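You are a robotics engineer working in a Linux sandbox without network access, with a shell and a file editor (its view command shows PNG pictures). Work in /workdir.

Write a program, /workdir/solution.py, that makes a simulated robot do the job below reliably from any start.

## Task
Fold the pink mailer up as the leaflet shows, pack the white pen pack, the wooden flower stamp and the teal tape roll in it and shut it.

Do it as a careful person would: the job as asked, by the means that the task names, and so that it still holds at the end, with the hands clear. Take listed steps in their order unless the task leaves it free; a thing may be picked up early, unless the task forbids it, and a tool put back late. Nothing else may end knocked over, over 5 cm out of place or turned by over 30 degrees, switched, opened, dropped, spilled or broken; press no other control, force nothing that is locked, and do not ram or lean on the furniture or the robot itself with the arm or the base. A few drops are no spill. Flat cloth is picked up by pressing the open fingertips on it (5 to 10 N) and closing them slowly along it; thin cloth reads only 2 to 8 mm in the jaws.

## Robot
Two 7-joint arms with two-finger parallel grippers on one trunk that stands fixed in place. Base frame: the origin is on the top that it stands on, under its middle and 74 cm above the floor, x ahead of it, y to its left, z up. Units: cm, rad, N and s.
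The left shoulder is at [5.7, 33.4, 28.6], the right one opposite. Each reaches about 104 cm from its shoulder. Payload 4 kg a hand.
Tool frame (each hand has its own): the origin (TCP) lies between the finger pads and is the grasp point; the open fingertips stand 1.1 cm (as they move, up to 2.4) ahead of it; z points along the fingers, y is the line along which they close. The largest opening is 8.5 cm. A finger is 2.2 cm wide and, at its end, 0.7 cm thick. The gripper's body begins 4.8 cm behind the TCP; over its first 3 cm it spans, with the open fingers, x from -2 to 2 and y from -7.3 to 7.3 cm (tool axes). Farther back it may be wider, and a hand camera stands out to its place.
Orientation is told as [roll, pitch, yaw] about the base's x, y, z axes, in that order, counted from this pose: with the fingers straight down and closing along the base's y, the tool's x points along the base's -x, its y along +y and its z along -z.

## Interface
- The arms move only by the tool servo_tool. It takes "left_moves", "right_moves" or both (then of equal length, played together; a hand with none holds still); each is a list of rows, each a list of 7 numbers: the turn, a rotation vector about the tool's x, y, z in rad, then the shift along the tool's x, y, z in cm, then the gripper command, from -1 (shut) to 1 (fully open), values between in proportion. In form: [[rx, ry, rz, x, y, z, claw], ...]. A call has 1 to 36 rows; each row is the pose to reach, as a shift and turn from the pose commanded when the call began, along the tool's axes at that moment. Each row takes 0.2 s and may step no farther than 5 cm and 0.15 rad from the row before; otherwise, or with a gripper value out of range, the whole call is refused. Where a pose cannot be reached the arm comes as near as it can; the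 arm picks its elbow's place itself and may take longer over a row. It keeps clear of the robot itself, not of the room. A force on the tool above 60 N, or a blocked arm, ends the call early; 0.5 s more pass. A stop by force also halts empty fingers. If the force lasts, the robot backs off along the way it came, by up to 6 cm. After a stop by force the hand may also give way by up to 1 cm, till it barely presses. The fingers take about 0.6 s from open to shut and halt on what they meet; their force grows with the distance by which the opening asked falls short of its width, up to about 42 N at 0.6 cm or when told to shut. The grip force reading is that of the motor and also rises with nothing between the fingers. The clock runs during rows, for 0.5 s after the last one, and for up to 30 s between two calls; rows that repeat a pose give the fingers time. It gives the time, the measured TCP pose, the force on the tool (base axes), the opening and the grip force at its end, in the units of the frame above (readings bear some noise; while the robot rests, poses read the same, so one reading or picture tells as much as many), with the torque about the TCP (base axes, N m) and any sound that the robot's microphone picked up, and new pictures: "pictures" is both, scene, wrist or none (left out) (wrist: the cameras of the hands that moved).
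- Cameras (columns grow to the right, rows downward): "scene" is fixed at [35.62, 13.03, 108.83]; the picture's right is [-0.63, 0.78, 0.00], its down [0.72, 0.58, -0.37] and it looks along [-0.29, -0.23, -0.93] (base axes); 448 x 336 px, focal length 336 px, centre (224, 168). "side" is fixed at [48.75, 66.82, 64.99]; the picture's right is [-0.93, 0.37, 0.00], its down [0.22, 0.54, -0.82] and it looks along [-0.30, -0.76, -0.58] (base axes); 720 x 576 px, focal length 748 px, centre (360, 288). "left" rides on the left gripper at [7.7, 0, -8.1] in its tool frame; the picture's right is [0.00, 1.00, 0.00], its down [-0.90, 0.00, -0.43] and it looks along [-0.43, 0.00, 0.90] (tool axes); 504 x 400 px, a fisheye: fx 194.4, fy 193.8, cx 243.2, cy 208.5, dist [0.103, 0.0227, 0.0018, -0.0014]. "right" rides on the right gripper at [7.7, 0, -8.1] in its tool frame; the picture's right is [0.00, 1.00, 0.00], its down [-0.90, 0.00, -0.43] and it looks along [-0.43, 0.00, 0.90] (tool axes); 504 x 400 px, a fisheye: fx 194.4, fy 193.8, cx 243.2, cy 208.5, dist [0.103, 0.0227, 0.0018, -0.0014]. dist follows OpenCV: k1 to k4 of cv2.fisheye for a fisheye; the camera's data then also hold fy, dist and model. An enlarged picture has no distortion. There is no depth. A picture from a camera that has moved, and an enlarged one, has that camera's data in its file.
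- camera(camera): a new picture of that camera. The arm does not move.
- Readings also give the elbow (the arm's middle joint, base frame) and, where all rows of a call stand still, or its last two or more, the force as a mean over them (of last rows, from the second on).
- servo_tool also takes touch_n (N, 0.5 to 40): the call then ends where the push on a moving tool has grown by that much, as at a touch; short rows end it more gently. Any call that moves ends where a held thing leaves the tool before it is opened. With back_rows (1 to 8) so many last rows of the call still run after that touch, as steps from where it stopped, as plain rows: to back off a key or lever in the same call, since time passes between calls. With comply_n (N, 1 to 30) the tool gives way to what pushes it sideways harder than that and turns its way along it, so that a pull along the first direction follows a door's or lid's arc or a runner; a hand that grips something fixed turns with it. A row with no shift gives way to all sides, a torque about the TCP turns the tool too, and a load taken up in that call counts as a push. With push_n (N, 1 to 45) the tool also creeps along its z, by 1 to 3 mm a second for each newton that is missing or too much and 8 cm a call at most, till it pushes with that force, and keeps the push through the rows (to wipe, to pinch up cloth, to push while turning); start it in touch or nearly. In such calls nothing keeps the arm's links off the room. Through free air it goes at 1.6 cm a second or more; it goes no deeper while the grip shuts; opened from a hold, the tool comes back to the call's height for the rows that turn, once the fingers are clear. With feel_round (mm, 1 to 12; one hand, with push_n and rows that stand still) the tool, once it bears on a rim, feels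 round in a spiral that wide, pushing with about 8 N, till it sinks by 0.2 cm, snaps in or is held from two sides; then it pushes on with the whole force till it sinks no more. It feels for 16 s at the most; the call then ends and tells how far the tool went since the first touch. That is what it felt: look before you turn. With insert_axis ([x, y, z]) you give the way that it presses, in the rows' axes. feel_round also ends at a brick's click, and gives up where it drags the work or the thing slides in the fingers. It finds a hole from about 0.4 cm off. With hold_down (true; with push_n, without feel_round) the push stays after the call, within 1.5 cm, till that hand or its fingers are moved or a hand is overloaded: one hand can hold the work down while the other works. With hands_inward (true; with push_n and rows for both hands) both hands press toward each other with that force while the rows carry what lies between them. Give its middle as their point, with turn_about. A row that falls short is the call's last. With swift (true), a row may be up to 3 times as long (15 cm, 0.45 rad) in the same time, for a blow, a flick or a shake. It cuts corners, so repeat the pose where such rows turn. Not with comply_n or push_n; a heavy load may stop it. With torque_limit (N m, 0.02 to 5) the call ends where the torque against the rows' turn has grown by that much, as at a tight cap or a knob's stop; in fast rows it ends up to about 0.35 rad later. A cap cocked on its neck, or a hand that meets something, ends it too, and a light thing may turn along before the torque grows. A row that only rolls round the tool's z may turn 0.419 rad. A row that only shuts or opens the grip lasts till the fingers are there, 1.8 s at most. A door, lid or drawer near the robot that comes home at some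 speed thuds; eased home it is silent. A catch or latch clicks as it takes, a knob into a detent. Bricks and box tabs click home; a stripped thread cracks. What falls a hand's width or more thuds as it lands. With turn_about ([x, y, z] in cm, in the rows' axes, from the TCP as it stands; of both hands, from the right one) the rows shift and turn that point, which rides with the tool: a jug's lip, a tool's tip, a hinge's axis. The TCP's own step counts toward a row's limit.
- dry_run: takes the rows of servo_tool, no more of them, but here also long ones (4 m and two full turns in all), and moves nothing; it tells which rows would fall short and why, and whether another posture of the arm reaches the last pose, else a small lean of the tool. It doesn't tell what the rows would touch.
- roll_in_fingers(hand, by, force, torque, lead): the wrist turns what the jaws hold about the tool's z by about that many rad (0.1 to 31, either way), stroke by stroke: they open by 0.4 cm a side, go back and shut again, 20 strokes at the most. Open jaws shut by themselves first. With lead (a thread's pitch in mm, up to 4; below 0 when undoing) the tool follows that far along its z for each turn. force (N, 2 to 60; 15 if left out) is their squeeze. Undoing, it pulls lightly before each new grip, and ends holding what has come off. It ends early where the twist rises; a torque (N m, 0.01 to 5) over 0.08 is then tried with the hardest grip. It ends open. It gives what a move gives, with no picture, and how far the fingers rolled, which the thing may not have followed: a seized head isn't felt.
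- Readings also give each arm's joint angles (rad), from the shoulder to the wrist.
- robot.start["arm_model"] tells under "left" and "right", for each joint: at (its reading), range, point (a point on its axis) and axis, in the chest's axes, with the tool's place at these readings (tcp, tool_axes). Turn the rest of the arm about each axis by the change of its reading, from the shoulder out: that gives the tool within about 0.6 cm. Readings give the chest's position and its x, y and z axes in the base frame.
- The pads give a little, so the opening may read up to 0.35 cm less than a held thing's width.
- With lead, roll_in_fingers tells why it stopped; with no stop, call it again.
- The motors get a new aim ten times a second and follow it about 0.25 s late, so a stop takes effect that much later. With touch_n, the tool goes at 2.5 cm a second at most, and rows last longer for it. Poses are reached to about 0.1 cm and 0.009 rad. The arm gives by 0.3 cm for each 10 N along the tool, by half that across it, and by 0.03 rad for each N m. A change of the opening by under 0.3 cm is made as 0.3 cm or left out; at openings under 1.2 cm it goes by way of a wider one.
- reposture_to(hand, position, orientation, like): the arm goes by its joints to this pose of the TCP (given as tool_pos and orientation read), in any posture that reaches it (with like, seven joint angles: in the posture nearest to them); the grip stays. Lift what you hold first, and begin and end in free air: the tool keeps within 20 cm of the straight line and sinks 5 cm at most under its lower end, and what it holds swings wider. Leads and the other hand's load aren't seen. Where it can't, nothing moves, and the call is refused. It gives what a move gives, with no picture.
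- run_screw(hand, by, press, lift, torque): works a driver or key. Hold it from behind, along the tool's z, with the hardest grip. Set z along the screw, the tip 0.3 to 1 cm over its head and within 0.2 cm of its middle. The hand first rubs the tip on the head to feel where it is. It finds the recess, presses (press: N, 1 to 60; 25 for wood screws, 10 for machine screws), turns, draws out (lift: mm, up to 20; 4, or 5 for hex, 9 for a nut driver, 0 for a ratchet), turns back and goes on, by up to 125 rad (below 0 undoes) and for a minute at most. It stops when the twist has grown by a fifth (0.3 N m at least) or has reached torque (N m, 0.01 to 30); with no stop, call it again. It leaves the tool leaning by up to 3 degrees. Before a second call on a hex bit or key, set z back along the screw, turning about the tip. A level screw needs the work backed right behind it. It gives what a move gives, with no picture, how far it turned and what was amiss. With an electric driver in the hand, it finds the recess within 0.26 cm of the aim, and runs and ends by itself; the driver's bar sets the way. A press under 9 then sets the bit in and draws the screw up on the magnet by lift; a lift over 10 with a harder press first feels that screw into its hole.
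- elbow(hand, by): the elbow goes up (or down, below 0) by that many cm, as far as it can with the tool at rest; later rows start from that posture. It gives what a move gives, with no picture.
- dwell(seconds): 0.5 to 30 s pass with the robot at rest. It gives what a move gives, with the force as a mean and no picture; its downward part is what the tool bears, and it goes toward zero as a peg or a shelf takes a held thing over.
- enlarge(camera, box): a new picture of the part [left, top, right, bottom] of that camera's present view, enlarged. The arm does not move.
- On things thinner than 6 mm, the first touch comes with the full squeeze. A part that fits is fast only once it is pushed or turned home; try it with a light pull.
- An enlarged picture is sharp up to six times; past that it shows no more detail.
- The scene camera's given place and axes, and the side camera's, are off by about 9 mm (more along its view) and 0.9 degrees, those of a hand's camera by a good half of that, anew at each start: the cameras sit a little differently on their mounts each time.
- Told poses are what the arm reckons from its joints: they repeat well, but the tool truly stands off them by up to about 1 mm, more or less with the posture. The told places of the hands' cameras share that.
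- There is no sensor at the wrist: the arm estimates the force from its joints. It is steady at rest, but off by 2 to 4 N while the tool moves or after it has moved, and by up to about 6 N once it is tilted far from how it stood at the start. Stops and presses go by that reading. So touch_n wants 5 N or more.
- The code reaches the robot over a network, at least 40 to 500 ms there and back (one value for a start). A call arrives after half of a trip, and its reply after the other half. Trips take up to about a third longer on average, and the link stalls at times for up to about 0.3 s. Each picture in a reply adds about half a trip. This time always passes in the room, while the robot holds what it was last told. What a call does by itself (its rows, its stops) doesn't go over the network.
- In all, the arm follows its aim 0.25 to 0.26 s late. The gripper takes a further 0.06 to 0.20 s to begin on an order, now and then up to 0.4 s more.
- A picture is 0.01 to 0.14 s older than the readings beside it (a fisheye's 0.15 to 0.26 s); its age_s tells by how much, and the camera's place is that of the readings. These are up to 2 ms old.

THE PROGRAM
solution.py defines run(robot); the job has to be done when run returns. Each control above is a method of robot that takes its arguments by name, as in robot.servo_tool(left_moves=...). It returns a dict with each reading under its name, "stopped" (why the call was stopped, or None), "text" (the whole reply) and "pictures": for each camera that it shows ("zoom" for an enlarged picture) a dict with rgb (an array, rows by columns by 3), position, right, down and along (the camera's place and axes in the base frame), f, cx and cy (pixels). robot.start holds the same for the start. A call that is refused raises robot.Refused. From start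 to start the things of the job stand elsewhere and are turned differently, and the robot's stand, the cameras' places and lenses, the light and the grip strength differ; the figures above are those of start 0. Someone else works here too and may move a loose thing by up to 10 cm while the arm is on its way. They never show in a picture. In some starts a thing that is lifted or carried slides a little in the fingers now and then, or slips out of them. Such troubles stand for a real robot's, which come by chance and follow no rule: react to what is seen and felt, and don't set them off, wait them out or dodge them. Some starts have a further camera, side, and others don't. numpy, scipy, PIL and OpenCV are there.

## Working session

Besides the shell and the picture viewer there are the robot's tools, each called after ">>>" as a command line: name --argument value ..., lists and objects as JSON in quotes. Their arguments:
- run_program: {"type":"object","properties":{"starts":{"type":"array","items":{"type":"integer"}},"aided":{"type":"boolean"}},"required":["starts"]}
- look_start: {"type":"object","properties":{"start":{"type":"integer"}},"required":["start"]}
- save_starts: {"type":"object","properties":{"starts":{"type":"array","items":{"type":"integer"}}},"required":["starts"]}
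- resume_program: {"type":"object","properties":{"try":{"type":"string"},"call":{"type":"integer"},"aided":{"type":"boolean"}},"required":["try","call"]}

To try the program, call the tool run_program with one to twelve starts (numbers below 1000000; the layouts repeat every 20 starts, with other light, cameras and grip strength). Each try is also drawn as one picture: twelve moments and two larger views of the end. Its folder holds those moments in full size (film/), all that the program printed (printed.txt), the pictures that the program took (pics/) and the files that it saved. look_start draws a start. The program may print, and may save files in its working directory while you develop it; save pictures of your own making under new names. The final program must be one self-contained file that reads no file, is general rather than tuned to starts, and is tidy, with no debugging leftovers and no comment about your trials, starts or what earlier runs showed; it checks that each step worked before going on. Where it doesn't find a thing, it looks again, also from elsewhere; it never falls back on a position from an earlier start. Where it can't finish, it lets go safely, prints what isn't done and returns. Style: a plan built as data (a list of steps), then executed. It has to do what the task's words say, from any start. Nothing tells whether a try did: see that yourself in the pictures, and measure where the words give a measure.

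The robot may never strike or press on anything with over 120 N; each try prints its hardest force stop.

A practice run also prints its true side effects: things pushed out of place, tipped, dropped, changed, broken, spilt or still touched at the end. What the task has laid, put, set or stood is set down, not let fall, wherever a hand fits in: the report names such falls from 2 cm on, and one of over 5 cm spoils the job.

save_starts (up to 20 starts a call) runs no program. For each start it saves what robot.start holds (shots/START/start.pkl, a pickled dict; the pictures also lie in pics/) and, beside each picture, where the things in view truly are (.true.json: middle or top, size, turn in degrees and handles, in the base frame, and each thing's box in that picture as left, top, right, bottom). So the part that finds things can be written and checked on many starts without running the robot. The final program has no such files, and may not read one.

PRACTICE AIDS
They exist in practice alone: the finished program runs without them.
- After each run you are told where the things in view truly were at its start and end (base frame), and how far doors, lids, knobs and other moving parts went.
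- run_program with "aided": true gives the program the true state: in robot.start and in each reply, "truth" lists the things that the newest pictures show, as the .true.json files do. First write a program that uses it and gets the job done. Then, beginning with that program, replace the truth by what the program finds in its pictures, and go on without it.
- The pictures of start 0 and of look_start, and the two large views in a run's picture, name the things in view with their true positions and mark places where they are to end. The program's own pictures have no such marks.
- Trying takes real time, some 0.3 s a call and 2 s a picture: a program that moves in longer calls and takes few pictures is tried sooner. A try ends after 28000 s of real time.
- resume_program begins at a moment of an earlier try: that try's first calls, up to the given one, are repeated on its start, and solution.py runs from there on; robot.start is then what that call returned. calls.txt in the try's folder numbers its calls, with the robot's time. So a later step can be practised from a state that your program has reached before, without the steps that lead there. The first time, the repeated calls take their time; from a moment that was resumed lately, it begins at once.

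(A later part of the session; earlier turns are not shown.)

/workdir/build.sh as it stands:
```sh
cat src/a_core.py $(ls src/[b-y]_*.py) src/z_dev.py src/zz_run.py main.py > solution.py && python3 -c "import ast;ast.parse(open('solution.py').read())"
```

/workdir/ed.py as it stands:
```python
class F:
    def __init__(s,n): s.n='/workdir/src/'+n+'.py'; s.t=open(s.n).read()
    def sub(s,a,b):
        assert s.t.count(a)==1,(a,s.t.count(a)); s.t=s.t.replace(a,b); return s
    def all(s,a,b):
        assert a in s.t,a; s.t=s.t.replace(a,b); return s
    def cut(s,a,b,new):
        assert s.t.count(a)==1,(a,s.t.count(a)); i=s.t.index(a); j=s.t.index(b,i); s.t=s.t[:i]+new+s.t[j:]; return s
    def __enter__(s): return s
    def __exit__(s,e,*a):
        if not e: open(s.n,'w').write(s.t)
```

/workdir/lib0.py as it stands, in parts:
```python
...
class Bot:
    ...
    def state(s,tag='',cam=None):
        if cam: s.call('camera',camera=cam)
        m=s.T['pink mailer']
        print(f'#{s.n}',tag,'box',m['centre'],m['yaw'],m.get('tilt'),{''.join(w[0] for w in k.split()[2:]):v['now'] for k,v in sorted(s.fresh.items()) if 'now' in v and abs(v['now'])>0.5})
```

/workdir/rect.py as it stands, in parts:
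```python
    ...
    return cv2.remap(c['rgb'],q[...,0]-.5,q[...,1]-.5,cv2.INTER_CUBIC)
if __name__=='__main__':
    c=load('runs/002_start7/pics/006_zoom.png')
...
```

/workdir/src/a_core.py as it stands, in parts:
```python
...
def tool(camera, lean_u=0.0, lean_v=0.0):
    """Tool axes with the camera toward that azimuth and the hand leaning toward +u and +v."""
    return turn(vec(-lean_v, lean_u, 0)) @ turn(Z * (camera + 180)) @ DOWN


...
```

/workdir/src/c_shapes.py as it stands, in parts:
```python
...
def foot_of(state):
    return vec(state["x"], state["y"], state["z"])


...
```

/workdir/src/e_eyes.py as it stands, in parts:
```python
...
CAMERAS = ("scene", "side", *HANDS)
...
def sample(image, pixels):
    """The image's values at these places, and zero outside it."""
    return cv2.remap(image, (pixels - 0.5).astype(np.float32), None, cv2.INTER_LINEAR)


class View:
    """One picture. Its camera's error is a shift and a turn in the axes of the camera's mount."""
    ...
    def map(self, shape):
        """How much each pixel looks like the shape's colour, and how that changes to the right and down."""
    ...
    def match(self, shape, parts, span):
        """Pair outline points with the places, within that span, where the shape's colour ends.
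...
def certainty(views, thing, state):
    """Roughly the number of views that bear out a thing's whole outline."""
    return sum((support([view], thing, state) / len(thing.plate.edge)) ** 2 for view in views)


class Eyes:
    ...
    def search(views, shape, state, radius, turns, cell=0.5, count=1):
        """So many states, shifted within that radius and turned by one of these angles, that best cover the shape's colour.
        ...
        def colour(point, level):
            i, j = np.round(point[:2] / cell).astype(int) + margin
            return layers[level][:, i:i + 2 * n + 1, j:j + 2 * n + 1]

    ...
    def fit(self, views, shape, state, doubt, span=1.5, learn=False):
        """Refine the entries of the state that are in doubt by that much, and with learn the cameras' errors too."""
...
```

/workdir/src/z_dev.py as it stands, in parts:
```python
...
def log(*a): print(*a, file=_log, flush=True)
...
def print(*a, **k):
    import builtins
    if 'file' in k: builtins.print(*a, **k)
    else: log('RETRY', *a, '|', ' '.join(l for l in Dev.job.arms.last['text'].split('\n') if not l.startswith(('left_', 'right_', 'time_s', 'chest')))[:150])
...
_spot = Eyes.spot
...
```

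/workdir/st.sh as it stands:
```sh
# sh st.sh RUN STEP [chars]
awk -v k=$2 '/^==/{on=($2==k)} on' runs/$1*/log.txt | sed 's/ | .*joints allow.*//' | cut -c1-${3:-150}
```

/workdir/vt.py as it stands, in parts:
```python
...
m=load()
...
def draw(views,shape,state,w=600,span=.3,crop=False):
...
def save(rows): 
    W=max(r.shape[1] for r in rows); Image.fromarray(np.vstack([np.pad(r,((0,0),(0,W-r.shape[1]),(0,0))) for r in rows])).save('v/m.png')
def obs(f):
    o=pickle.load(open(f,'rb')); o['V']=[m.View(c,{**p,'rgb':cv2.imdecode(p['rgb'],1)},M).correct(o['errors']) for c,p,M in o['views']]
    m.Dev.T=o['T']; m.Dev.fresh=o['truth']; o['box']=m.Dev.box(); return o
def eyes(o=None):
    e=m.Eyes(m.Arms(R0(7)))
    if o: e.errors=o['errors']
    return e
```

```bash
cd /workdir && sh st.sh 062_start312 8 130 | sed -n 14,30p; grep -n -i "click\|heard" runs/062_start312/calls.txt runs/062_start314/calls.txt runs/062_start31[24]/log.txt | cut -c1-200 | head; echo; sh st.sh 062_start311 15 170
```

```text
#153 277s L(8.0,1.5,3.0|2.9) F(1,-1,1) d(-0.1,0.2,1|0) lbe=-12 riw=65
#154 278s L(8.1,2.2,2.2|2.7) F(2,2,6) d(-0.1,0.2,1|0) bw=84 rbe=91 riw=74 rwt=90
#155 280s L(9.0,2.2,2.6|1.1) F(-1,0,-5) d(0.1,0.2,1|1) bw=83 rbe=90 riw=110 rwt=69
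#156 282s L(8.9,2.3,1.8|1.2) F(-2,1,2) d(-0.1,0.2,1|0) riw=105 rwt=74 >> stopped in row 4 (left hand): the held thing left the too
#157 283s L(9.0,2.1,1.4|1.0) F(-2,1,6) d(-0.1,0.2,1|0) bw=88 riw=98 rwt=81 >> heard: click
#158 285s L(8.9,2.1,1.3|1.6) F(1,2,11) d(-0.1,0.2,1|0) riw=93 rwt=86
#159 286s L(9.1,2.2,2.3|3.0) F(1,2,-1) d(-0.1,0.2,1|0) rbe=89 rwt=87
#160 287s L(9.0,2.2,10.2|3.0) F(-0,1,-1) d(-0.1,0.2,1|0) bw-
  see#164 n=397 2.6s err(-0.10,0.03,0.4) bw=92~0/? row=83~0/90
RETRY Trying again: the wall's tab is not home
#165 292s L(9.0,-0.2,14.9|3.0) F(-1,2,-2) d(-0.0,-0.1,-0|0) bw=88 rbe- rfe- row-
#166 293s L(32.2,2.4,19.9|3.0) F(-1,1,-1) d(-0.0,-0.1,-0|0) rfe=90
#167 297s rep left 0.02 
  see#171 n=442 6.4s err(0.05,0.00,0.3) fw=94~0/89 bw=91~0/88 rfe=93~4/90 rbe=89~1/? row=88~0/? rwt=90~0/87 riw=90~0/93
#173 312s rep left 0.02 
#175 315s L(7.0,-0.5,5.7|7.3) F(1,0,0) d(-0.0,0.0,-0|0) bw=89 rbe=89 row=90 rwt=86 lbe-
#176 316s L(7.0,-0.5,5.0|6.3) F(1,1,-1) d(-0.0,0.0,-0|0) rbe=90
runs/062_start312/log.txt:100:#157 283s L(9.0,2.1,1.4|1.0) F(-2,1,6) d(-0.1,0.2,1|0) bw=88 riw=98 rwt=81 >> heard: click
runs/062_start314/log.txt:99:#156 246s L(8.9,2.2,1.4|1.0) F(1,-0,0) d(-0.1,-0.0,0|0) bw=88 riw=100 rwt=81 >> heard: click | stopped in row 4 (left hand): the held thing left the tool; the commanded po

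== 15 pack the white pen pack #230 405s
  spot#235 pen r38 c=2.7 err(-0.1,-0.1,0.1,1)
  spot#235 flower r38 c=2.1 err(-0.3,-0.2,0.2,0)
  spot#235 tape r38 c=2.9 err(-0.2,-0.2,0.0,0)
#236 416s rep left 0.04 
#237 417s R(-23.1,-14.7,17.9|3.0) F(1,-1,-0) d(0.1,-0.1,-0|0) lbe=90 lfe=90 liw=88 low=90 rbe- rfe- riw- row-
#238 421s rep right 0.07 
  spot#243 pen r12 c=1.8 err(-0.0,-0.1,0.1,1)
  spot#247 pen r12 c=1.4 err(-0.0,-0.1,0.1,1)
#248 433s R(27.6,8.8,3.3|6.5) F(0,0,0) d(0.1,-0.1,-0|0) rbe=90 rfe=90 riw=94 row=90 lbe- lfe- liw- low- lwt-
#249 436s R(27.7,8.8,1.0|6.5) F(0,1,0) d(0.1,-0.1,-0|0)  >> stopped in row 11 (right hand): the force on the tool changed by as much as was asked; the commanded pose now 
#250 438s R(27.6,8.8,1.9|6.5) F(-0,-0,-1) d(0.1,-0.1,-0|0) 
#251 439s R(27.7,8.8,1.5|4.3) F(-0,-0,-1) d(0.1,-0.1,-0|0) 
  spot#254 pen r12 c=0.7 err(-0.1,-0.0,0.0,1)
#255 443s R(27.6,8.7,4.6|4.3) F(1,0,-1) d(0.1,-0.1,-0|0) 
  see#259 n=345 0.5s err(0.02,-0.00,-0.0)
EVENT #260 pen let go [18.4  1.8  3.4] to z 8.2 yaw 2 tilt 35 hand 8 off
EVENT #261 pen moved [  6.4 -24.7  -0.9] to z 7.3 yaw 90 tilt 50 hand 8 off
EVENT #261 pink moved [  0.5 -11.3   0. ] hand 24 off
EVENT #262 pen moved [-7.  -0.6 -0.1] to z 7.2 yaw 0 tilt 50 hand 8 off
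EVENT #262 pink moved [-2.6 -2.2  0. ] hand 24 off
  see#266 n=280 0.5s err(0.06,0.05,0.4)
  held right slid [-1.22  0.25  0.7 ] pitch 0 err [ 2.84 -0.17  4.39]
EVENT #268 pen moved [  0.  -15.1  -3.4] to z 3.8 yaw -22 tilt 24 hand 7 off
EVENT #268 pink moved [ -3.1 -15.2   0. ] hand 24 off
#268 458s R(6.7,-1.6,7.2|4.3) F(0,0,-0) d(-15.5,-1.3,1|0) bw=90 lwt=92
EVENT #269 pen moved [ 0.  -0.2 -0.6] to z 3.2 yaw 0 tilt 19 hand 7 off
#269 460s R(6.8,-1.6,6.0|4.3) F(2,-1,1) d(-16.1,-1.1,2|0) liw=88 lwt- >> right hand out of reach, approached as far as the arm can: row 6 (row 6: joint 4 at its end (1 is
EVENT #270 pen moved [ 0.1  0.5 -2.3] to z 0.9 yaw 0 tilt 0 hand 9 off
#270 462s R(6.8,-1.7,6.0|5.0) F(1,-1,-0) d(-16.1,-1.1,2|0) 
#271 464s R(6.6,-2.9,14.9|5.0) F(1,0,-1) d(-16.1,-1.1,2|0) lwt=92 liw-
  see#275 n=118 0.5s err(5.68,16.60,-9.6) POSE!
  spot#278 pen r12 c=2.0 err(0.1,0.0,-0.0,1)
  INBOX pen seen [0.15 0.03 0.03]
#279 470s R(-0.3,-19.3,17.9|5.0) F(0,0,-2) d(-17.5,-1.5,10|0) lfe=90 bw-
```

```bash
cd /workdir && for d in runs/062* runs/059*; do echo "$d $(grep -h 'held \(left\|right\)\|slid' $d/log.txt | sed 's/  */ /g; s/EVENT #[0-9]* //; s/err.*//' | tr '\n' ';' | cut -c1-330)"; done | grep slid; sed -n '251,262p' runs/062_start311/calls.txt | cut -c1-200; sh st.sh 062_start316 15 150 | grep -v '^#.*rep' | cut -c1-110 | head -50
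```

```text
runs/062_start311  held right slid [-1.22 0.25 0.7 ] pitch 0 ; held right slid [-0.02 0.08 -0.14] pitch 0 ;
runs/062_start313  held right slid [ 0.03 0.02 -0.06] pitch -0 ; held left slid [ 0.08 0.03 -0.3 ] pitch 0 ;pen slid [-0.58 -0.58 -1.94] tilt 0; held left slid [-0.04 -0.01 0.05] pitch 1 ;pen slid [-0.24 0.42 -1.9 ] tilt 0;tape slid [-0.12 0.03 -0.32] tilt 30;
runs/062_start315  held left slid [ 0.03 -0.01 0.11] pitch 1 ; held left slid [ 0.05 0.01 -0.22] pitch -0 ;pen slid [-0.42 -0.53 -2.1 ] tilt 0; held left slid [ 0.02 0.01 -0.03] pitch 1 ;pen slid [-0.64 0.47 -2.24] tilt 0;
runs/062_start316  held right slid [-0.41 -0.02 0.19] pitch -1 ;
runs/062_start317  held right slid [ 0.1 -0. 0. ] pitch -0 ; held left slid [-0.01 0.07 -0.14] pitch -0 ;pen slid [-0.42 -0.52 -1.89] tilt 0; held left slid [-0.06 0.01 0.07] pitch 0 ;pen slid [-0.68 0.54 -2.25] tilt 0;
runs/062_start318  held left slid [-0.9 0. 0.02] pitch -0 ; held left slid [-0.09 0.07 -0.02] pitch -1 ;pen slid [-0.15 -0.22 -0.53] tilt 0; held left slid [-0.03 0.01 0.06] pitch -0 ;pen slid [-0.39 0.35 -1.83] tilt 0;
runs/062_start319  held right slid [ 0.03 -0.01 0.05] pitch -0 ; held left slid [ 0.03 0.04 -0.2 ] pitch 0 ;pen slid [-0.37 -0.53 -2.04] tilt 0; held left slid [ 0.02 0.01 -0.06] pitch 0 ;pen slid [-0.61 0.44 -2.15] tilt 0;
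runs/062_start320  held right slid [-0.16 -0.01 0.11] pitch 0 ; held right slid [-0.09 0.02 -0.06] pitch 0 ;pen slid [-0.09 -0.12 -0.65] tilt 0; held left slid [-0.01 0. 0.01] pitch 1 ;pen slid [-0.46 0.38 -2.24] tilt 0;
runs/059_start300  held right slid [ 0.06 -0.03 -0.23] pitch -0 ; held left slid [-0.02 -0.04 -0.03] pitch 1 ;flower slid [-0.67 -0.04 -2.29] tilt 0; held right slid [-0.17 0. 0.09] pitch 1 ;
runs/059_start302  held left slid [-0.08 -0.01 -0. ] pitch -2 ; held left slid [-0.06 -0.02 0.07] pitch 1 ; held left slid [0.01 0. 0.01] pitch -1 ;
runs/059_start303  held right slid [-0.01 0.07 -0.15] pitch 0 ; held left slid [ 0.03 0.01 -0.09] pitch 1 ;flower slid [-0.61 0.24 -2.36] tilt 0;
runs/059_start310  held left slid [-0.06 -0.02 -0.04] pitch 1 ; held left slid [-0.05 -0.04 0.01] pitch 1 ; held right slid [-0.48 0. 0.41] pitch -2 ;
251 439.4 s servo_tool
252 439.7 s enlarge
253 440.2 s enlarge
254 440.7 s camera
255 442.6 s servo_tool
256 443.0 s enlarge
257 443.5 s enlarge
258 444.0 s camera
259 444.5 s camera
260 447.7 s servo_tool
261 451.3 s servo_tool
262 452.9 s servo_tool
== 15 pack the white pen pack #234 354s
  spot#239 pen r38 c=3.3 err(0.1,-0.2,0.1,-0)
  spot#239 flower r38 c=2.0 err(-0.1,-0.2,0.3,1)
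  spot#239 tape r38 c=2.4 err(-0.1,-0.2,-0.1,0)
#241 363s R(-22.9,-14.8,17.8|3.0) F(0,1,-3) d(0.2,0.0,-0|0) lbe=90 lfe=90 liw=90 low=90 rbe- rfe- riw- row-
  spot#247 pen r12 c=0.6 err(0.1,-0.1,-0.1,1)
  spot#251 pen r12 c=0.4 err(0.1,-0.1,-0.1,1)
#252 376s R(30.5,8.6,3.3|6.4) F(-1,-1,0) d(0.2,0.0,-0|0) rbe=90 rfe=90 riw=93 row=90 lbe- lfe- liw- low- lwt-
#253 379s R(30.5,8.6,0.9|6.4) F(1,0,1) d(0.2,0.0,-0|0)  >> stopped in row 11 (right hand): the force on the to
#254 379s R(30.5,8.6,2.0|6.4) F(-0,1,0) d(0.2,0.0,-0|0) 
#255 381s R(30.5,8.6,1.6|4.4) F(-0,1,0) d(0.2,0.0,-0|0) 
  spot#258 pen r12 c=0.3 err(0.1,-0.1,-0.0,2)
RETRY Trying again: the white pen pack is not where it was
#259 383s L(46.6,-25.2,29.9|8.5) F(-1,1,-3) d(0.2,0.0,-0|0) 
#260 385s L(22.3,-8.4,21.0|8.5) F(1,0,1) d(0.2,0.0,-0|0) bw-
#262 389s R(30.5,8.6,2.0|6.4) F(0,1,0) d(0.2,0.0,-0|0) 
#263 390s R(30.5,8.6,7.0|6.4) F(0,0,0) d(0.2,0.0,-0|0) 
#264 396s R(-22.6,-15.8,26.4|6.4) F(1,2,-1) d(0.2,0.0,-0|0) 
  see#269 n=480 0.5s err(0.07,-0.14,0.1) fw=90~0/? bw=90~0/? rfe=90~0/90 rbe=90~0/90 row=90~0/90 rwt=90~0/86 r
  spot#274 pen r38 c=1.9 err(-0.0,-0.2,-0.1,0)
  spot#274 flower r38 c=1.4 err(-0.2,0.0,-0.2,2)
  spot#274 tape r38 c=3.6 err(-0.1,-0.2,-0.0,0)
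#276 412s R(-22.8,-15.6,18.2|6.4) F(-1,-1,1) d(0.1,0.1,-0|0) bw=89 lbe=90 lfe=90 liw=90 low=90 lwt=90 rbe- rfe
  spot#282 pen r12 c=0.6 err(-0.0,0.0,-0.2,-0)
  spot#286 pen r12 c=0.5 err(0.2,0.0,-0.2,0)
#287 432s R(30.3,8.6,3.3|6.4) F(-0,1,1) d(0.1,0.1,-0|0) rbe=90 rfe=90 riw=93 row=90 lbe- lfe- liw- low- lwt-
#288 435s R(30.3,8.6,0.9|6.4) F(1,-0,1) d(0.1,0.1,-0|0)  >> stopped in row 11 (right hand): the force on the t
#289 436s R(30.3,8.7,1.9|6.4) F(0,1,0) d(0.1,0.1,-0|0) 
#290 437s R(30.3,8.7,1.5|4.3) F(0,1,-0) d(0.1,0.1,-0|0) 
  spot#293 pen r12 c=0.3 err(1.4,0.0,-0.0,0)
RETRY Trying again: the white pen pack is not where it was
#294 439s L(46.5,-25.0,29.9|8.5) F(-1,1,-1) d(0.1,0.1,-0|0) 
#295 442s L(22.3,-8.3,20.9|8.5) F(-1,1,-1) d(0.1,0.1,-0|0) bw-
#297 445s R(30.3,8.7,1.9|6.3) F(0,1,-0) d(0.1,0.1,-0|0) 
#298 446s R(30.4,8.6,6.9|6.3) F(-1,-0,-2) d(0.1,0.1,-0|0) 
#299 453s R(-22.7,-15.8,26.4|6.3) F(2,0,1) d(0.1,0.1,-0|0) 
  see#304 n=475 1.9s err(0.06,-0.11,0.2) fw=90~0/? bw=90~0/? rfe=90~0/90 rbe=90~0/90 row=90~0/90 rwt=90~0/86 r
  spot#309 pen r38 c=1.8 err(-0.1,-0.2,-0.1,0)
  spot#309 flower r38 c=1.1 err(-0.2,-0.3,-0.0,1)
  spot#309 tape r38 c=3.3 err(-0.1,-0.2,-0.1,0)
#311 476s R(-22.9,-15.6,18.2|6.3) F(-1,0,-0) d(0.1,0.1,-0|0) bw=89 lbe=90 lfe=90 liw=90 low=90 lwt=90 rbe- rfe
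  spot#317 pen r12 c=1.7 err(0.0,-0.2,-0.1,0)
  spot#321 pen r12 c=1.3 err(0.0,-0.2,-0.1,0)
#322 495s R(31.6,20.8,3.2|6.4) F(-1,0,-2) d(0.1,0.1,-0|0) rbe=90 rfe=90 riw=93 row=90 fw- lbe- lfe- liw- low- 
#323 497s R(31.6,20.9,0.9|6.4) F(-1,1,2) d(0.1,0.1,-0|0)  >> stopped in row 11 (right hand): the force on the 
#324 498s R(31.6,20.8,2.0|6.4) F(1,0,-1) d(0.1,0.1,-0|0) 
#325 499s R(31.6,20.8,1.6|4.3) F(1,-0,-1) d(0.1,0.1,-0|0) 
  spot#328 pen r12 c=1.1 err(0.1,-0.2,-0.0,-0)
#329 501s R(31.5,20.8,4.6|4.3) F(-0,-0,-2) d(0.1,0.1,-0|0) 
  see#333 n=421 0.5s err(0.06,-0.21,0.1)
```

```bash
cd /workdir && cat vt.py | head -40; sh st.sh 062_start316 16 150 | grep 'r12\|FAIL\|RETRY\|rep ' | cut -c1-210; sh st.sh 062_start317 15 150 | grep 'r12\|EVENT\|RETRY\||4\.' | cut -c1-70;  sh st.sh 062_start319 15 150 | grep 'r12\|EVENT\|RETRY\||4\.' | cut -c1-70
```

```text
"""helpers for offline vision tests"""
import pickle,json,glob,time,numpy as np,cv2
from PIL import Image
from fake import load
m=load()
def truth(n):
    T={}
    for f in glob.glob(f'shots/{n}/pics/*.true.json'):
        t=json.load(open(f)); t=t['things'] if isinstance(t,dict) else t
        T.update({x['name']:x for x in t})
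    return T
class R0:
    def __init__(s,n): s.start=pickle.load(open(f'shots/{n}/start.pkl','rb'))
def start(n):
    a=m.Arms(R0(n)); e=m.Eyes(a); P=a.robot.start['pictures']
    return e,[m.View(k,P[k],a.measured(k).R if k in m.HANDS else np.eye(3)) for k in m.CAMERAS]
def draw(views,shape,state,w=600,span=.3,crop=False):
    out=[]
    for v in views:
        im=v.picture['rgb']; k=3; im=cv2.resize(im,None,fx=k,fy=k,interpolation=cv2.INTER_CUBIC); parts=shape.parts(state)
        o,l,_=m.rim(parts,v.eye); Q=v.project(m.placed(parts,o,l))*k
        for q in Q: cv2.circle(im,tuple(np.clip(q,-9,9999).astype(int)),2,(0,0,255),-1)
        for q in v.match(shape,parts,span)[2]: cv2.circle(im,tuple((q*k).astype(int)),2,(0,255,0),-1)
        if crop:
            Q=np.clip(Q,0,im.shape[1::-1]); c=(Q.min(0)+Q.max(0))/2; h=max(np.ptp(Q,axis=0).max()*.75,40); im=cv2.getRectSubPix(im,(int(2*h),int(1.6*h)),tuple(map(float,c)))
        out.append(cv2.resize(im,(w,int(w*.8)),interpolation=cv2.INTER_AREA))
    return np.hstack(out)
def save(rows): 
    W=max(r.shape[1] for r in rows); Image.fromarray(np.vstack([np.pad(r,((0,0),(0,W-r.shape[1]),(0,0))) for r in rows])).save('v/m.png')
def obs(f):
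    o=pickle.load(open(f,'rb')); o['V']=[m.View(c,{**p,'rgb':cv2.imdecode(p['rgb'],1)},M).correct(o['errors']) for c,p,M in o['views']]
    m.Dev.T=o['T']; m.Dev.fresh=o['truth']; o['box']=m.Dev.box(); return o
def eyes(o=None):
    e=m.Eyes(m.Arms(R0(7)))
    if o: e.errors=o['errors']
    return e
#360 529s rep left 0.02 
  spot#365 flower r12 c=0.8 err(-0.3,0.2,-0.4,1)
  spot#369 flower r12 c=0.8 err(-0.3,0.2,-0.5,-0)
  spot#376 flower r12 c=0.2 err(-0.1,0.0,0.1,1)
RETRY Trying again: the wooden flower stamp is not where it was
#380 547s rep left 0.03 
#382 556s rep right 0.07 
#393 565s rep left 0.02 
  spot#398 flower r12 c=1.0 err(-0.3,0.2,-0.3,1)
  spot#402 flower r12 c=0.9 err(-0.4,0.2,-0.5,0)
  spot#409 flower r12 c=0.1 err(-0.1,-0.4,0.0,5)
RETRY Trying again: the wooden flower stamp is not where it was
#413 582s rep left 0.02 
#415 584s rep right 0.08 
#425 592s rep left 0.03 
#427 596s rep right 0.06 
  spot#432 flower r12 c=0.6 err(-0.3,0.1,-0.3,1)
  spot#436 flower r12 c=0.6 err(-0.3,0.1,-0.3,-0)
  spot#443 flower r12 c=0.1 err(-0.4,-0.3,0.0,1)
RETRY Trying again: the wooden flower stamp is not where it was
FAIL Failed('reposture_to was refused: it found no way there; nothing moved') [('attempt', 1161), ('let_go', 1192), ('reposture', 215), ('_dev_call', 
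  spot#241 pen r12 c=0.9 err(0.2,-0.1,-0.3,-1)
  spot#245 pen r12 c=0.9 err(0.2,-0.0,-0.3,-1)
#249 436s R(30.7,8.3,1.5|4.3) F(0,0,0) d(0.1,-0.1,-1|0) 
  spot#252 pen r12 c=0.7 err(1.5,-0.3,-0.0,-0)
  spot#257 pen r12 c=0.9 err(0.2,-0.1,-0.3,-0)
  spot#261 pen r12 c=0.9 err(0.2,-0.1,-0.2,-0)
#265 452s R(30.6,8.3,1.5|4.3) F(2,-0,-1) d(0.1,-0.1,-1|0) 
  spot#268 pen r12 c=0.6 err(1.5,-0.3,-0.0,-1)
  spot#273 pen r12 c=1.0 err(0.2,-0.1,-0.3,-0)
  spot#277 pen r12 c=0.9 err(0.2,-0.1,-0.2,-0)
#281 468s R(30.4,8.4,1.5|4.3) F(-1,1,2) d(0.1,-0.1,-1|0) 
  spot#284 pen r12 c=0.7 err(1.5,-0.4,-0.0,0)
  spot#289 pen r12 c=0.9 err(0.1,-0.1,-0.3,0)
  spot#293 pen r12 c=0.9 err(0.1,-0.2,-0.3,-0)
#297 484s R(30.3,8.4,1.6|4.3) F(-2,0,3) d(0.1,-0.1,-1|0) 
  spot#300 pen r12 c=0.7 err(1.5,-0.3,-0.0,-0)
RETRY Trying again: the white pen pack is not in the fingers
  spot#325 pen r12 c=2.1 err(0.2,-0.2,-0.3,-0)
  spot#329 pen r12 c=2.0 err(0.2,-0.2,-0.3,-0)
#333 551s R(33.1,20.2,1.6|4.3) F(-2,1,3) d(-0.1,-0.1,-1|0) 
  spot#336 pen r12 c=1.4 err(0.2,-0.3,-0.1,-0)
#337 555s R(33.1,20.2,4.3|4.3) F(-1,-0,-0) d(-0.1,-0.1,-1|0) 
#350 570s R(5.5,-1.4,6.5|4.3) F(-2,1,0) d(0.2,0.1,0|0) fw=90 liw=89 lw
#351 572s R(5.4,-1.4,4.0|4.3) F(-1,-1,1) d(0.2,0.0,-0|0) 
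EVENT #352 pen let go [ 0.1  0.3 -1.7] to z 1.2 yaw 2 tilt 0 hand 7 of
  spot#360 pen r12 c=1.3 err(0.1,-0.1,-0.2,-0)
  spot#250 pen r12 c=0.9 err(-0.0,-0.1,-0.2,-0)
  spot#254 pen r12 c=0.7 err(0.0,-0.1,-0.3,-0)
#258 431s R(26.7,9.6,1.5|4.3) F(-0,-1,-1) d(0.0,-0.0,-0|0) 
  spot#261 pen r12 c=0.3 err(1.5,-0.0,-0.1,0)
RETRY Trying again: the white pen pack is not where it was
  spot#285 pen r12 c=0.9 err(0.1,-0.1,-0.2,0)
  spot#289 pen r12 c=0.7 err(0.1,-0.1,-0.3,0)
#293 495s R(26.5,9.8,1.5|4.3) F(1,-3,-2) d(0.0,0.0,-0|0) 
  spot#296 pen r12 c=0.5 err(1.4,-0.1,-0.1,0)
  spot#301 pen r12 c=0.9 err(0.0,-0.1,-0.2,-0)
  spot#305 pen r12 c=0.7 err(0.1,-0.1,-0.3,-0)
#309 509s R(26.5,9.8,1.5|4.3) F(1,0,-0) d(0.0,0.0,-0|0) 
  spot#312 pen r12 c=0.4 err(1.3,-0.1,-0.1,-0)
  spot#317 pen r12 c=0.8 err(-0.0,-0.1,-0.2,-0)
  spot#321 pen r12 c=0.8 err(0.0,-0.1,-0.3,-0)
#325 524s R(26.3,9.8,1.5|4.3) F(-0,-1,-1) d(0.0,0.0,-0|0) 
  spot#328 pen r12 c=0.5 err(1.3,-0.1,-0.1,0)
  spot#333 pen r12 c=0.8 err(-0.0,-0.1,-0.2,0)
  spot#337 pen r12 c=0.7 err(-0.0,-0.1,-0.3,-0)
#341 539s R(26.1,9.8,1.5|4.3) F(1,0,-0) d(0.0,0.0,-0|0) 
  spot#344 pen r12 c=0.4 err(1.4,-0.1,-0.1,1)
RETRY Trying again: the white pen pack is not in the fingers
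  spot#369 pen r12 c=1.6 err(0.1,-0.0,-0.2,1)
  spot#373 pen r12 c=1.5 err(0.1,-0.1,-0.2,1)
#377 606s R(28.0,21.9,1.5|4.3) F(2,-1,-2) d(0.0,0.0,-0|0) 
  spot#380 pen r12 c=1.1 err(0.1,-0.0,-0.1,-0)
#381 609s R(28.0,22.0,4.5|4.3) F(0,-2,-2) d(0.0,0.0,-0|0) 
#394 623s R(5.5,-1.3,6.4|4.3) F(1,-1,-2) d(0.0,-0.0,0|1) fw=91 liw=90 
#395 626s R(5.4,-1.3,4.0|4.3) F(1,-1,-0) d(0.0,-0.0,0|0) fw=90 l=-2
EVENT #396 pen let go [ 0.1  0.4 -1.6] to z 1.2 yaw 2 tilt 0 hand 7 of
  spot#404 pen r12 c=0.9 err(-0.1,0.0,-0.3,1)
```

```bash
cd /workdir && cat > t9.py <<'E'
from vt import *
import sys
rows=[]
for f in sys.argv[1:]:
    o=obs(glob.glob(f'runs/{f}*.pkl')[0]); th={t.name:t for t in m.BERTHS}[o['info'][0]]; t=o['T'][th.name]
    st=dict(x=t['centre'][0],y=t['centre'][1],z=t['centre'][2]-th.size[2]/2,yaw=t['yaw']+90)
    V=o['V']; a=draw(V,th,st,220,crop=True)
    for v in V: v.picture={**v.picture,'rgb':np.repeat((np.clip(v.map(th)[0],0,2)*127).astype(np.uint8)[...,None],3,2)}
    rows.append(np.hstack([a,draw(V,th,st,220,crop=True)]))
save(rows)
E
python3 t9.py 062_start316/o369 062_start316/o376 062_start317/o252 062_start317/o336
```

```text
(no output)
```

View /workdir/v/m.png

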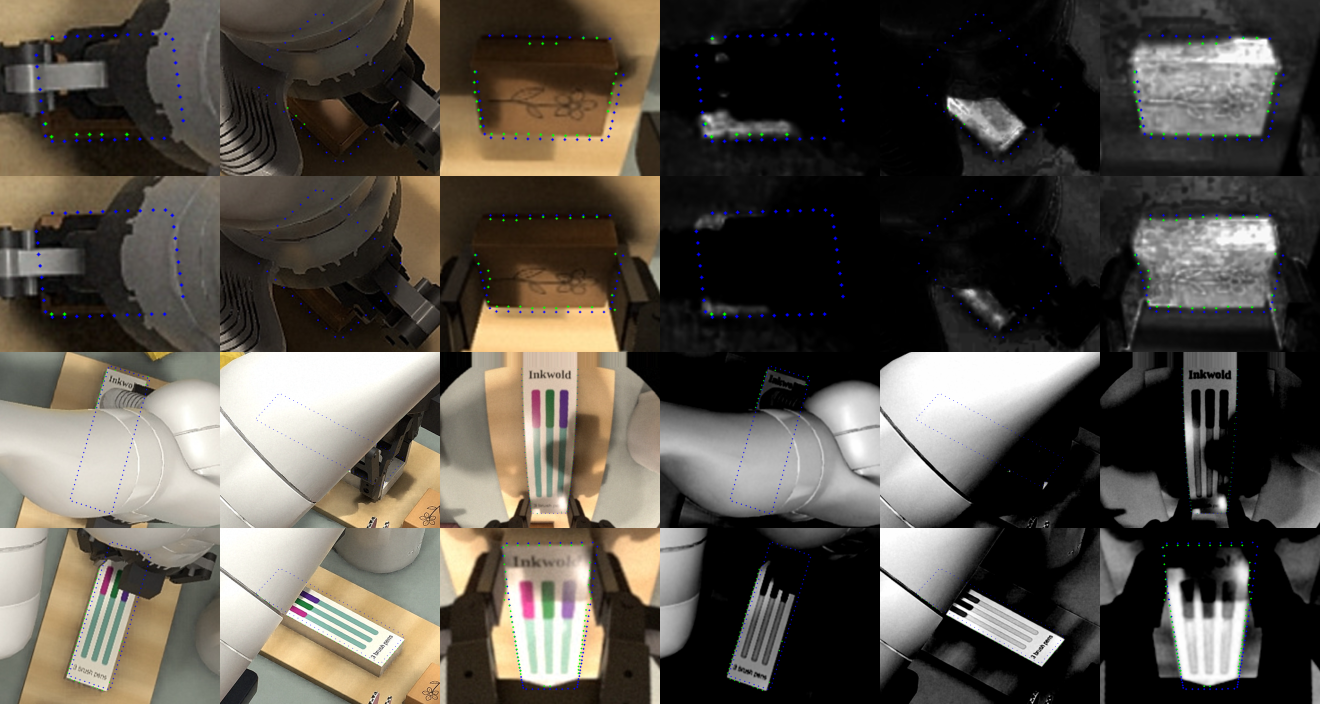

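```bash
cd /workdir && cat > t10.py <<'E'
from vt import *
import sys,re
ims=[]
for d in sorted(glob.glob('runs/062*'))+['runs/059_start300','runs/059_start310']:
    L=open(d+'/log.txt').read().split('== ')
    for s in L:
        if 'pack the white' not in s.split('\n')[0]: continue
        r=re.search(r'see#(\d+)[^\n]*\n(EVENT.*\n)*  held',s)
        if r:
            o=obs(glob.glob(f'{d}/o{int(r[1]):03d}_*')[0]); h='left' if '  held left' in s else 'right'
            v=[v for v in o['V'] if m.CAMERAS[v.index]==h][0]; ims.append(np.hstack([cv2.resize(v.picture['rgb'][:,90:410],(200,250)),cv2.resize(o['V'][0].picture['rgb'][60:,110:338],(200,250))]))
save([np.hstack(ims[i:i+4]) for i in range(0,len(ims),4)])
E
python3 t10.py
```

```text
(no output)
```

View /workdir/v/m.png

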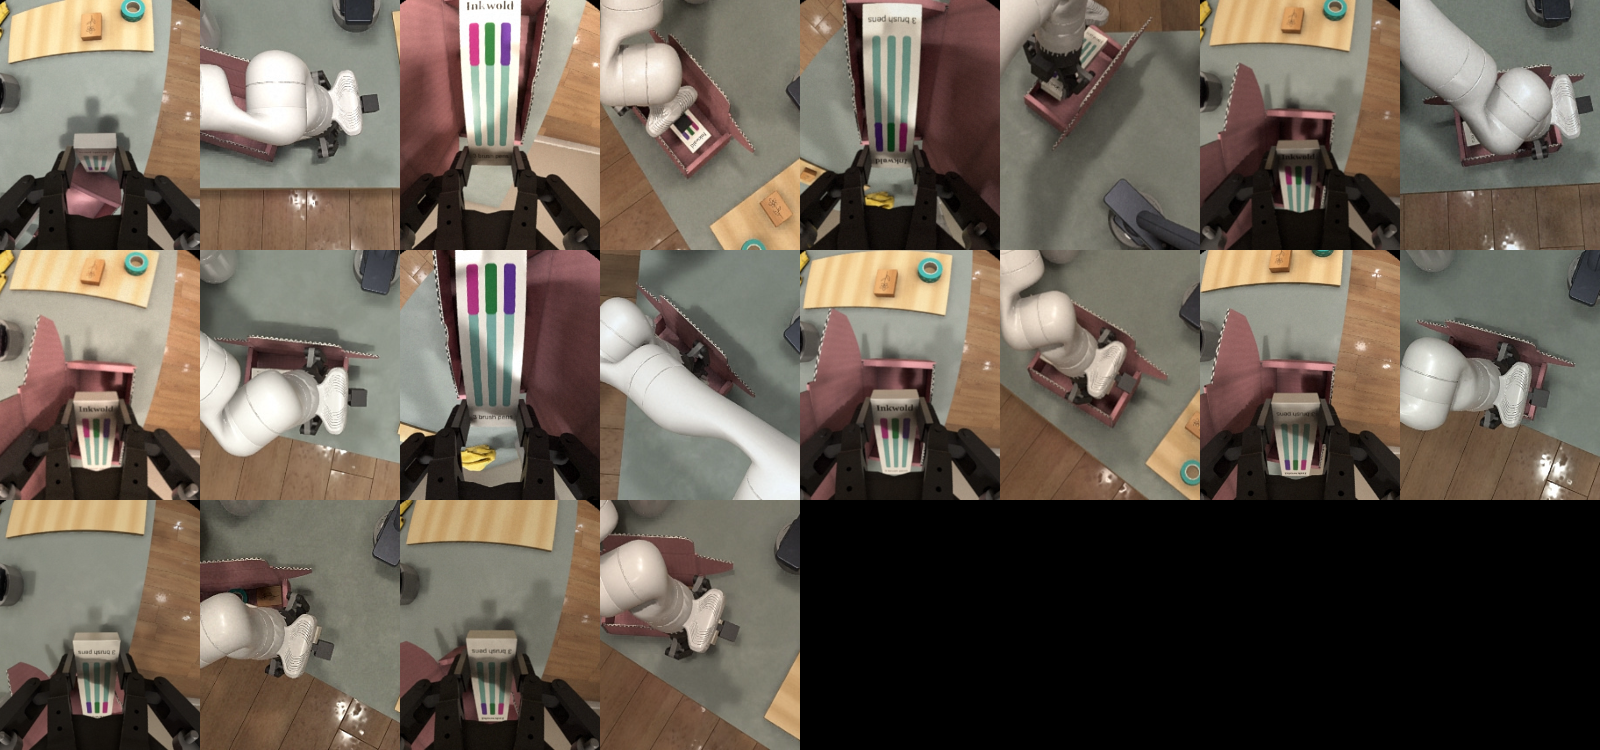

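```bash
cd /workdir && cat > t11.py <<'E'
"""offline track test: t11.py GLOB [noside]"""
from vt import *
import sys,multiprocessing as mp
from collections import defaultdict
cv2.setNumThreads(1)
NOSIDE=len(sys.argv)>2 and sys.argv[2]=='1'
def one(f):
    o=obs(f); th={t.name:t for t in m.BERTHS}[o['info'][0]]; t=o['truth'].get(th.name)
    if t is None or t['tilt']>5: return
    V=[v for v in o['V'] if not(NOSIDE and v.index==1)]
    s=m._spot(eyes(o),V,th,o['info'][1],12,*o['info'][2:]); d=m.foot_of(s)-t['centre']
    tip=min(q[0][2] for q in o['hands'].values())
    ph='box' if t['centre'][2]<1.4 else 'grip' if tip<4.6 else 'low' if tip<7 else 'high'
    return f[5:-9].replace('_start','.'),th.name.split()[-2],ph,np.hypot(*d[:2]),m.certainty(V,th,s)
if __name__=='__main__':
    with mp.Pool(2) as p: R=[r for r in p.map(one,sorted(f for g in sys.argv[1].split(',') for f in glob.glob(f'runs/{g}*/o*_item.pkl'))) if r]
    D=defaultdict(list)
    for r in R: D[r[1:3]].append(r)
    for k,v in sorted(D.items()):
        e=np.array([r[3] for r in v]); c=np.array([r[4] for r in v])
        print(*k,len(v),f'err {np.median(e):.2f}/{e.max():.2f} c {c.min():.2f}/{np.median(c):.2f}',' '.join(f'{r[0]}:{r[3]:.1f},{r[4]:.1f}' for r in v if r[3]>.6 or r[4]<.4)[:130])
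E
time OMP_NUM_THREADS=1 python3 t11.py 059,062
```

```text
flower box 8 err 0.18/0.30 c 0.51/1.04 
flower grip 14 err 0.28/1.07 c 0.11/0.50 062.313/o309:0.3,0.3 062.316/o376:0.4,0.1 062.316/o409:1.1,0.2 062.316/o443:1.1,0.1
flower high 14 err 0.23/0.48 c 0.53/1.03 
flower low 14 err 0.23/0.48 c 0.63/1.01 
pen box 11 err 0.12/0.28 c 0.83/1.05 
pen grip 23 err 0.31/1.57 c 0.25/0.62 062.316/o258:0.1,0.3 062.316/o293:1.4,0.3 062.317/o252:1.6,0.7 062.317/o268:1.5,0.5 062.317/o284:1.5,0.7 062.317/o300:1.6,0.6 062.
pen high 23 err 0.15/0.47 c 0.55/0.94 
pen low 23 err 0.18/0.43 c 0.37/0.93 062.316/o251:0.1,0.4
tape box 8 err 0.13/0.31 c 0.66/1.06 
tape grip 10 err 0.19/0.32 c 0.64/1.04 
tape high 10 err 0.14/0.37 c 0.84/1.23 
tape low 10 err 0.15/0.39 c 0.92/1.10 
real	0m23.386s
user	0m42.111s
sys	0m1.140s
```

```bash
cd /workdir && python3 - <<'E'
from ed import F
with F('e_eyes') as f:
    f.cut("    def map(self, shape):","    def match(",'''    def map(self, shape, blur=1):
        """How much each pixel looks like the shape's colour, and how that changes over so many pixels right and down."""
        if (shape, blur) not in self.maps:
            rgb = cv2.GaussianBlur(np.asarray(self.picture["rgb"], np.float32), (0, 0), 0.7)
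            like = shape.colour(*cv2.split(rgb))
            slope = [blur * ndimage.gaussian_filter(like, blur, order) for order in ((0, 1), (1, 0))]
            self.maps[shape, blur] = like, np.dstack(slope)
        return self.maps[shape, blur]

''')
    f.sub("""        slope = sample(self.map(shape)[1], pixel""","""        blur = 2 if np.median(size) * self.picture["f"] < 20 else 1
        slope = sample(self.map(shape, blur)[1], pixel""")
E
sh build.sh; export OMP_NUM_THREADS=1; python3 t11.py 059,062; python3 t11.py 059,062 1
```

```text
flower box 8 err 0.18/0.30 c 0.51/1.04 
flower grip 14 err 0.25/1.03 c 0.13/0.67 062.316/o376:0.2,0.2 062.316/o409:0.5,0.2 062.316/o443:1.0,0.1
flower high 14 err 0.23/0.48 c 0.45/1.03 
flower low 14 err 0.23/0.47 c 0.59/0.99 
pen box 11 err 0.12/0.28 c 0.71/1.05 
pen grip 23 err 0.32/1.57 c 0.25/0.59 062.316/o258:0.1,0.2 062.316/o293:1.5,0.3 062.317/o252:1.6,0.7 062.317/o268:1.5,0.6 062.317/o284:1.5,0.8 062.317/o300:1.6,0.5 062.
pen high 23 err 0.17/1.27 c 0.45/0.92 062.319/o333:1.3,0.6
pen low 23 err 0.18/0.43 c 0.38/0.91 062.316/o251:0.1,0.4
tape box 8 err 0.13/0.31 c 0.66/1.06 
tape grip 10 err 0.20/0.34 c 0.69/1.10 
tape high 10 err 0.15/0.38 c 0.82/1.31 
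tape low 10 err 0.15/0.40 c 0.84/1.08 
flower box 8 err 0.21/0.30 c 0.44/0.99 
flower grip 14 err 0.26/0.61 c 0.13/0.62 059.310/o281:0.3,0.3 062.316/o376:0.2,0.2 062.316/o409:0.6,0.2 062.316/o443:0.6,0.1
flower high 14 err 0.20/0.48 c 0.39/0.95 062.316/o432:0.2,0.4
flower low 14 err 0.28/0.62 c 0.52/0.95 062.316/o436:0.6,0.9
pen box 11 err 0.11/0.30 c 0.71/0.86 
pen grip 23 err 0.90/1.56 c 0.16/0.50 059.300/o378:0.9,0.4 062.311/o254:0.6,0.4 062.313/o261:1.5,0.9 062.316/o258:0.1,0.2 062.316/o293:1.5,0.3 062.317/o252:1.6,0.7 062.
pen high 23 err 0.17/1.56 c 0.53/0.90 062.317/o257:1.6,0.6 062.317/o273:1.5,0.6 062.317/o289:1.5,0.6 062.319/o333:1.3,0.6
pen low 23 err 0.16/0.37 c 0.45/0.86 
tape box 8 err 0.17/0.31 c 0.49/0.90 
tape grip 10 err 0.21/0.37 c 0.50/0.87 
tape high 10 err 0.14/0.42 c 0.84/1.04 
tape low 10 err 0.16/0.48 c 0.92/1.02 
```

```bash
cd /workdir && for n in 313 315 316 317 318 319 320; do echo $n $(sh st.sh 062_start$n 15 150 | grep -A5 '  held' | grep -v see# | sed 's/  */ /g; s/ d(\([^)]*\)).*/ d\1/; s/#[0-9]* [0-9]*s//; s/EVENT #[0-9]*//; s/to z.*//; s/F([^)]*)//' | tr '\n' ';' | cut -c1-260); done; for n in 313 318 320; do sh st.sh 062_start$n 16 150 | grep  '  held';  sh st.sh 062_start$n 17 150 | grep  '  held'; done
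```

```text
313 held right slid [ 0.03 0.02 -0.06] pitch -0 err [0.26 0.08 0.15]; R(-5.9,-1.8,6.2|4.4) d0.2,-0.1,2|0; R(-5.8,-1.8,3.9|4.4) d0.2,-0.2,2|0; pen let go [ 0.2 -0.3 -1.5] ; R(-5.8,-1.8,4.0|5.0) d0.1,-0.5,3|0; R(-5.8,-3.2,14.0|5.0) d0.1,-0.5,2|0;
315 held left slid [ 0.03 -0.01 0.11] pitch 1 err [-0.18 0.07 -0.13]; L(5.6,-1.6,6.5|4.4) d-0.0,-0.1,-0|0; L(5.6,-1.6,3.9|4.4) d0.0,-0.2,-0|0; pen let go [ 0. 0.3 -1.6] ; L(5.5,-1.6,4.1|5.0) d-0.0,-0.6,-1|0; L(5.6,-3.0,14.2|5.0) d0.1,-0.5,-0|0;
316 held right slid [-0.41 -0.02 0.19] pitch -1 err [ 0.42 0.37 -0.14]; R(5.8,-1.4,6.5|4.3) d0.2,-0.1,0|1; R(5.9,-1.4,4.1|4.3) d0.2,-0.1,0|0; pen let go [ 0.1 0.3 -1.7] ; R(5.8,-1.5,4.2|5.0) d0.2,-0.5,-1|0; R(5.8,-2.9,14.3|5.0) d0.2,-0.4,0|0;
317 held right slid [ 0.1 -0. 0. ] pitch -0 err [ 0.12 0.2 -0.07]; R(5.5,-1.4,6.5|4.3) d0.2,0.1,0|0; R(5.4,-1.4,4.0|4.3) d0.2,0.0,-0|0; pen let go [ 0.1 0.3 -1.7] ; R(5.4,-1.4,4.2|5.0) d0.3,-0.5,-0|0; R(5.4,-2.8,14.3|5.0) d0.3,-0.4,0|0;
318 held left slid [-0.9 0. 0.02] pitch -0 err [ 0.91 -0.12 0.12]; L(4.5,-1.4,5.9|4.3) d-0.2,-0.0,0|1; L(4.5,-1.4,3.8|4.3) d-0.3,-0.1,0|0; pen let go [ 0.1 0.3 -1.6] ; L(4.4,-1.4,3.9|5.0) d-0.3,-0.4,-0|0; L(4.5,-2.8,13.6|5.0) d-0.2,-0.3,0|0;
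319 held right slid [ 0.03 -0.01 0.05] pitch -0 err [ 0.03 0.04 -0.13]; R(5.5,-1.3,6.4|4.3) d0.0,-0.0,0|1; R(5.4,-1.3,4.0|4.3) d0.0,-0.0,0|0; pen let go [ 0.1 0.4 -1.6] ; R(5.4,-1.4,4.1|5.0) d0.1,-0.4,-0|0; R(5.4,-2.7,14.2|5.0) d0.1,-0.3,0|0;
320 held right slid [-0.16 -0.01 0.11] pitch 0 err [ 0.01 0.09 -0.03]; R(5.6,-1.3,6.4|4.3) d0.1,0.1,-0|0; R(5.7,-1.4,3.9|4.3) d0.0,0.0,-1|0; pen let go [ 0. 0.2 -1.6] ; R(5.7,-1.4,3.9|5.0) d0.1,-0.4,-1|0; R(5.5,-2.8,14.1|5.0) d0.1,-0.3,-1|0;
  held left slid [ 0.08  0.03 -0.3 ] pitch 0 err [-0.1  -0.23  0.37]
  held left slid [-0.04 -0.01  0.05] pitch 1 err [-0.08 -0.14  0.11]
  held left slid [-0.09  0.07 -0.02] pitch -1 err [ 0.14 -0.12 -0.  ]
  held left slid [-0.03  0.01  0.06] pitch -0 err [-0.1  -0.03  0.01]
  held right slid [-0.09  0.02 -0.06] pitch 0 err [ 0.23 -0.02  0.07]
  held left slid [-0.01  0.    0.01] pitch 1 err [0.03 0.04 0.08]
```

```bash
cd /workdir && cat > t12.py <<'E'
"""absolute in-hand fit offline"""
from vt import *
import sys,re
for d in sorted(f for g in sys.argv[1].split(',') for f in glob.glob(f'runs/{g}*')):
  for s in open(d+'/log.txt').read().split('== '):
    r=re.search(r'see#(\d+)[^\n]*\n(EVENT.*\n)*  held',s)
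    if not r: continue
    th=[t for t in m.BERTHS if t.name in s.split('\n')[0]][0]
    o=obs(glob.glob(f'{d}/o{int(r[1]):03d}_*')[0]); h='left' if '  held left' in s else 'right'
    v=[v for v in o['V'] if m.CAMERAS[v.index]==h][0]; p,R,g=o['hands'][h]; t=o['T'][th.name]
    R0=m.tool(0) if th is m.PEN else m.tool(270,0,-15); M=R0@R.T
    pic={**v.picture,'position':M@(v.picture['position']-p),**{k:M@v.picture[k] for k in('right','down','along')}}
    V=m.View(h,pic,R0); c=M@(t['centre']-p); e=eyes(o); out=''; ax=m.X if th is m.PEN else m.Y
    for off in (0,1,-2.5):
        b=c+off*ax-m.Z*th.size[2]/2
        F=[e.fit([V],th,dict(zip('xyz',b+k*ax),yaw=0),{'x':1,'y':1,'z':.3,'pitch':3},.9) for k in (0,1.5,-1.5,3,-3)]
        f=max(F,key=lambda f:f.support); out+=f" {(m.foot_of(f.state)+m.Z*th.size[2]/2-c)@ax:5.2f}"
        if off==0: o0=f"z{f.state['z']+th.size[2]/2-c[2]:5.2f} p{f.state['pitch']:.0f} {[f.support for f in F]}"
    print(d[-3:],th.name.split()[-2][:3],f'{c[0]:.0f}',out,o0)
E
python3 t12.py 059,062 | sort -k2,2 -s
```

```text
300 flo 0   0.14  0.18  0.14 z-0.09 p-1 [28, 10, 29, 13, 15]
302 flo -0   0.41  0.39  0.39 z-0.17 p-1 [30, 31, 15, 6, 15]
303 flo 0  -0.04 -0.03 -0.05 z-0.09 p-0 [29, 7, 21, 7, 11]
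310 flo 0   0.31  0.30  0.27 z-0.24 p-0 [32, 12, 32, 12, 14]
311 flo -0   0.32  0.34  0.31 z-0.10 p0 [29, 12, 14, 13, 11]
313 flo 0   0.17  0.18  0.16 z-0.17 p-0 [33, 10, 33, 9, 15]
315 flo 0   0.16  0.22  0.17 z-0.09 p-0 [29, 10, 30, 10, 7]
317 flo -0   0.31  0.34  0.32 z-0.03 p-0 [31, 31, 32, 13, 13]
318 flo 0   0.33  0.36  0.32 z-0.26 p0 [34, 11, 34, 11, 8]
319 flo 0   0.12  0.13  0.10 z-0.11 p0 [34, 34, 34, 5, 12]
320 flo 0   0.31  0.32  0.30 z-0.01 p0 [32, 32, 13, 5, 13]
300 pen -5   0.10  0.76  0.12 z-0.18 p-1 [48, 47, 32, 29, 25]
302 pen 5  -0.17 -0.17 -0.17 z-0.26 p2 [64, 55, 48, 48, 39]
310 pen -5  -0.27 -0.28  0.42 z-0.23 p1 [56, 50, 50, 50, 31]
311 pen -5  -2.62 -2.59 -2.58 z 0.10 p2 [2, 3, 19, 3, 20]
313 pen 7  -1.45 -1.45 -1.45 z-0.26 p0 [48, 52, 53, 50, 41]
315 pen 6   0.03  0.03  0.03 z-0.27 p1 [55, 49, 49, 49, 44]
316 pen -6   3.53  3.59  0.07 z-0.11 p1 [30, 34, 21, 37, 22]
317 pen -6   0.83  0.64  0.63 z-0.22 p-1 [49, 50, 36, 46, 33]
318 pen 6  -1.58 -1.61 -1.63 z-0.27 p0 [50, 42, 49, 45, 45]
319 pen -6  -0.14 -0.16 -0.13 z-0.31 p0 [54, 50, 45, 38, 36]
320 pen -6  -0.28  0.45 -0.26 z-0.18 p2 [54, 51, 51, 39, 38]
300 tap 0   0.10  0.12  0.06 z-0.06 p1 [22, 22, 22, 0, 2]
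302 tap -0   0.35  0.38  0.34 z-0.14 p-0 [24, 23, 23, 23, 2]
303 tap 0   0.43  0.41  0.39 z-0.26 p1 [20, 22, 20, 1, 2]
310 tap 0   0.15  0.17  0.12 z-0.12 p0 [23, 23, 23, 1, 2]
313 tap 0   0.00  0.02 -0.02 z-0.22 p1 [24, 24, 24, 0, 3]
315 tap -0   0.22  0.25  0.20 z-0.14 p0 [24, 24, 24, 0, 4]
317 tap -0   0.15  0.17  0.12 z-0.03 p1 [24, 24, 24, 0, 1]
318 tap -0   0.03  0.04  0.01 z-0.13 p1 [24, 24, 24, 0, 4]
319 tap 0   0.07  0.09  0.05 z-0.20 p1 [20, 20, 20, 1, 2]
320 tap 0   0.11  0.14  0.09 z-0.09 p0 [23, 23, 23, 0, 2]
```

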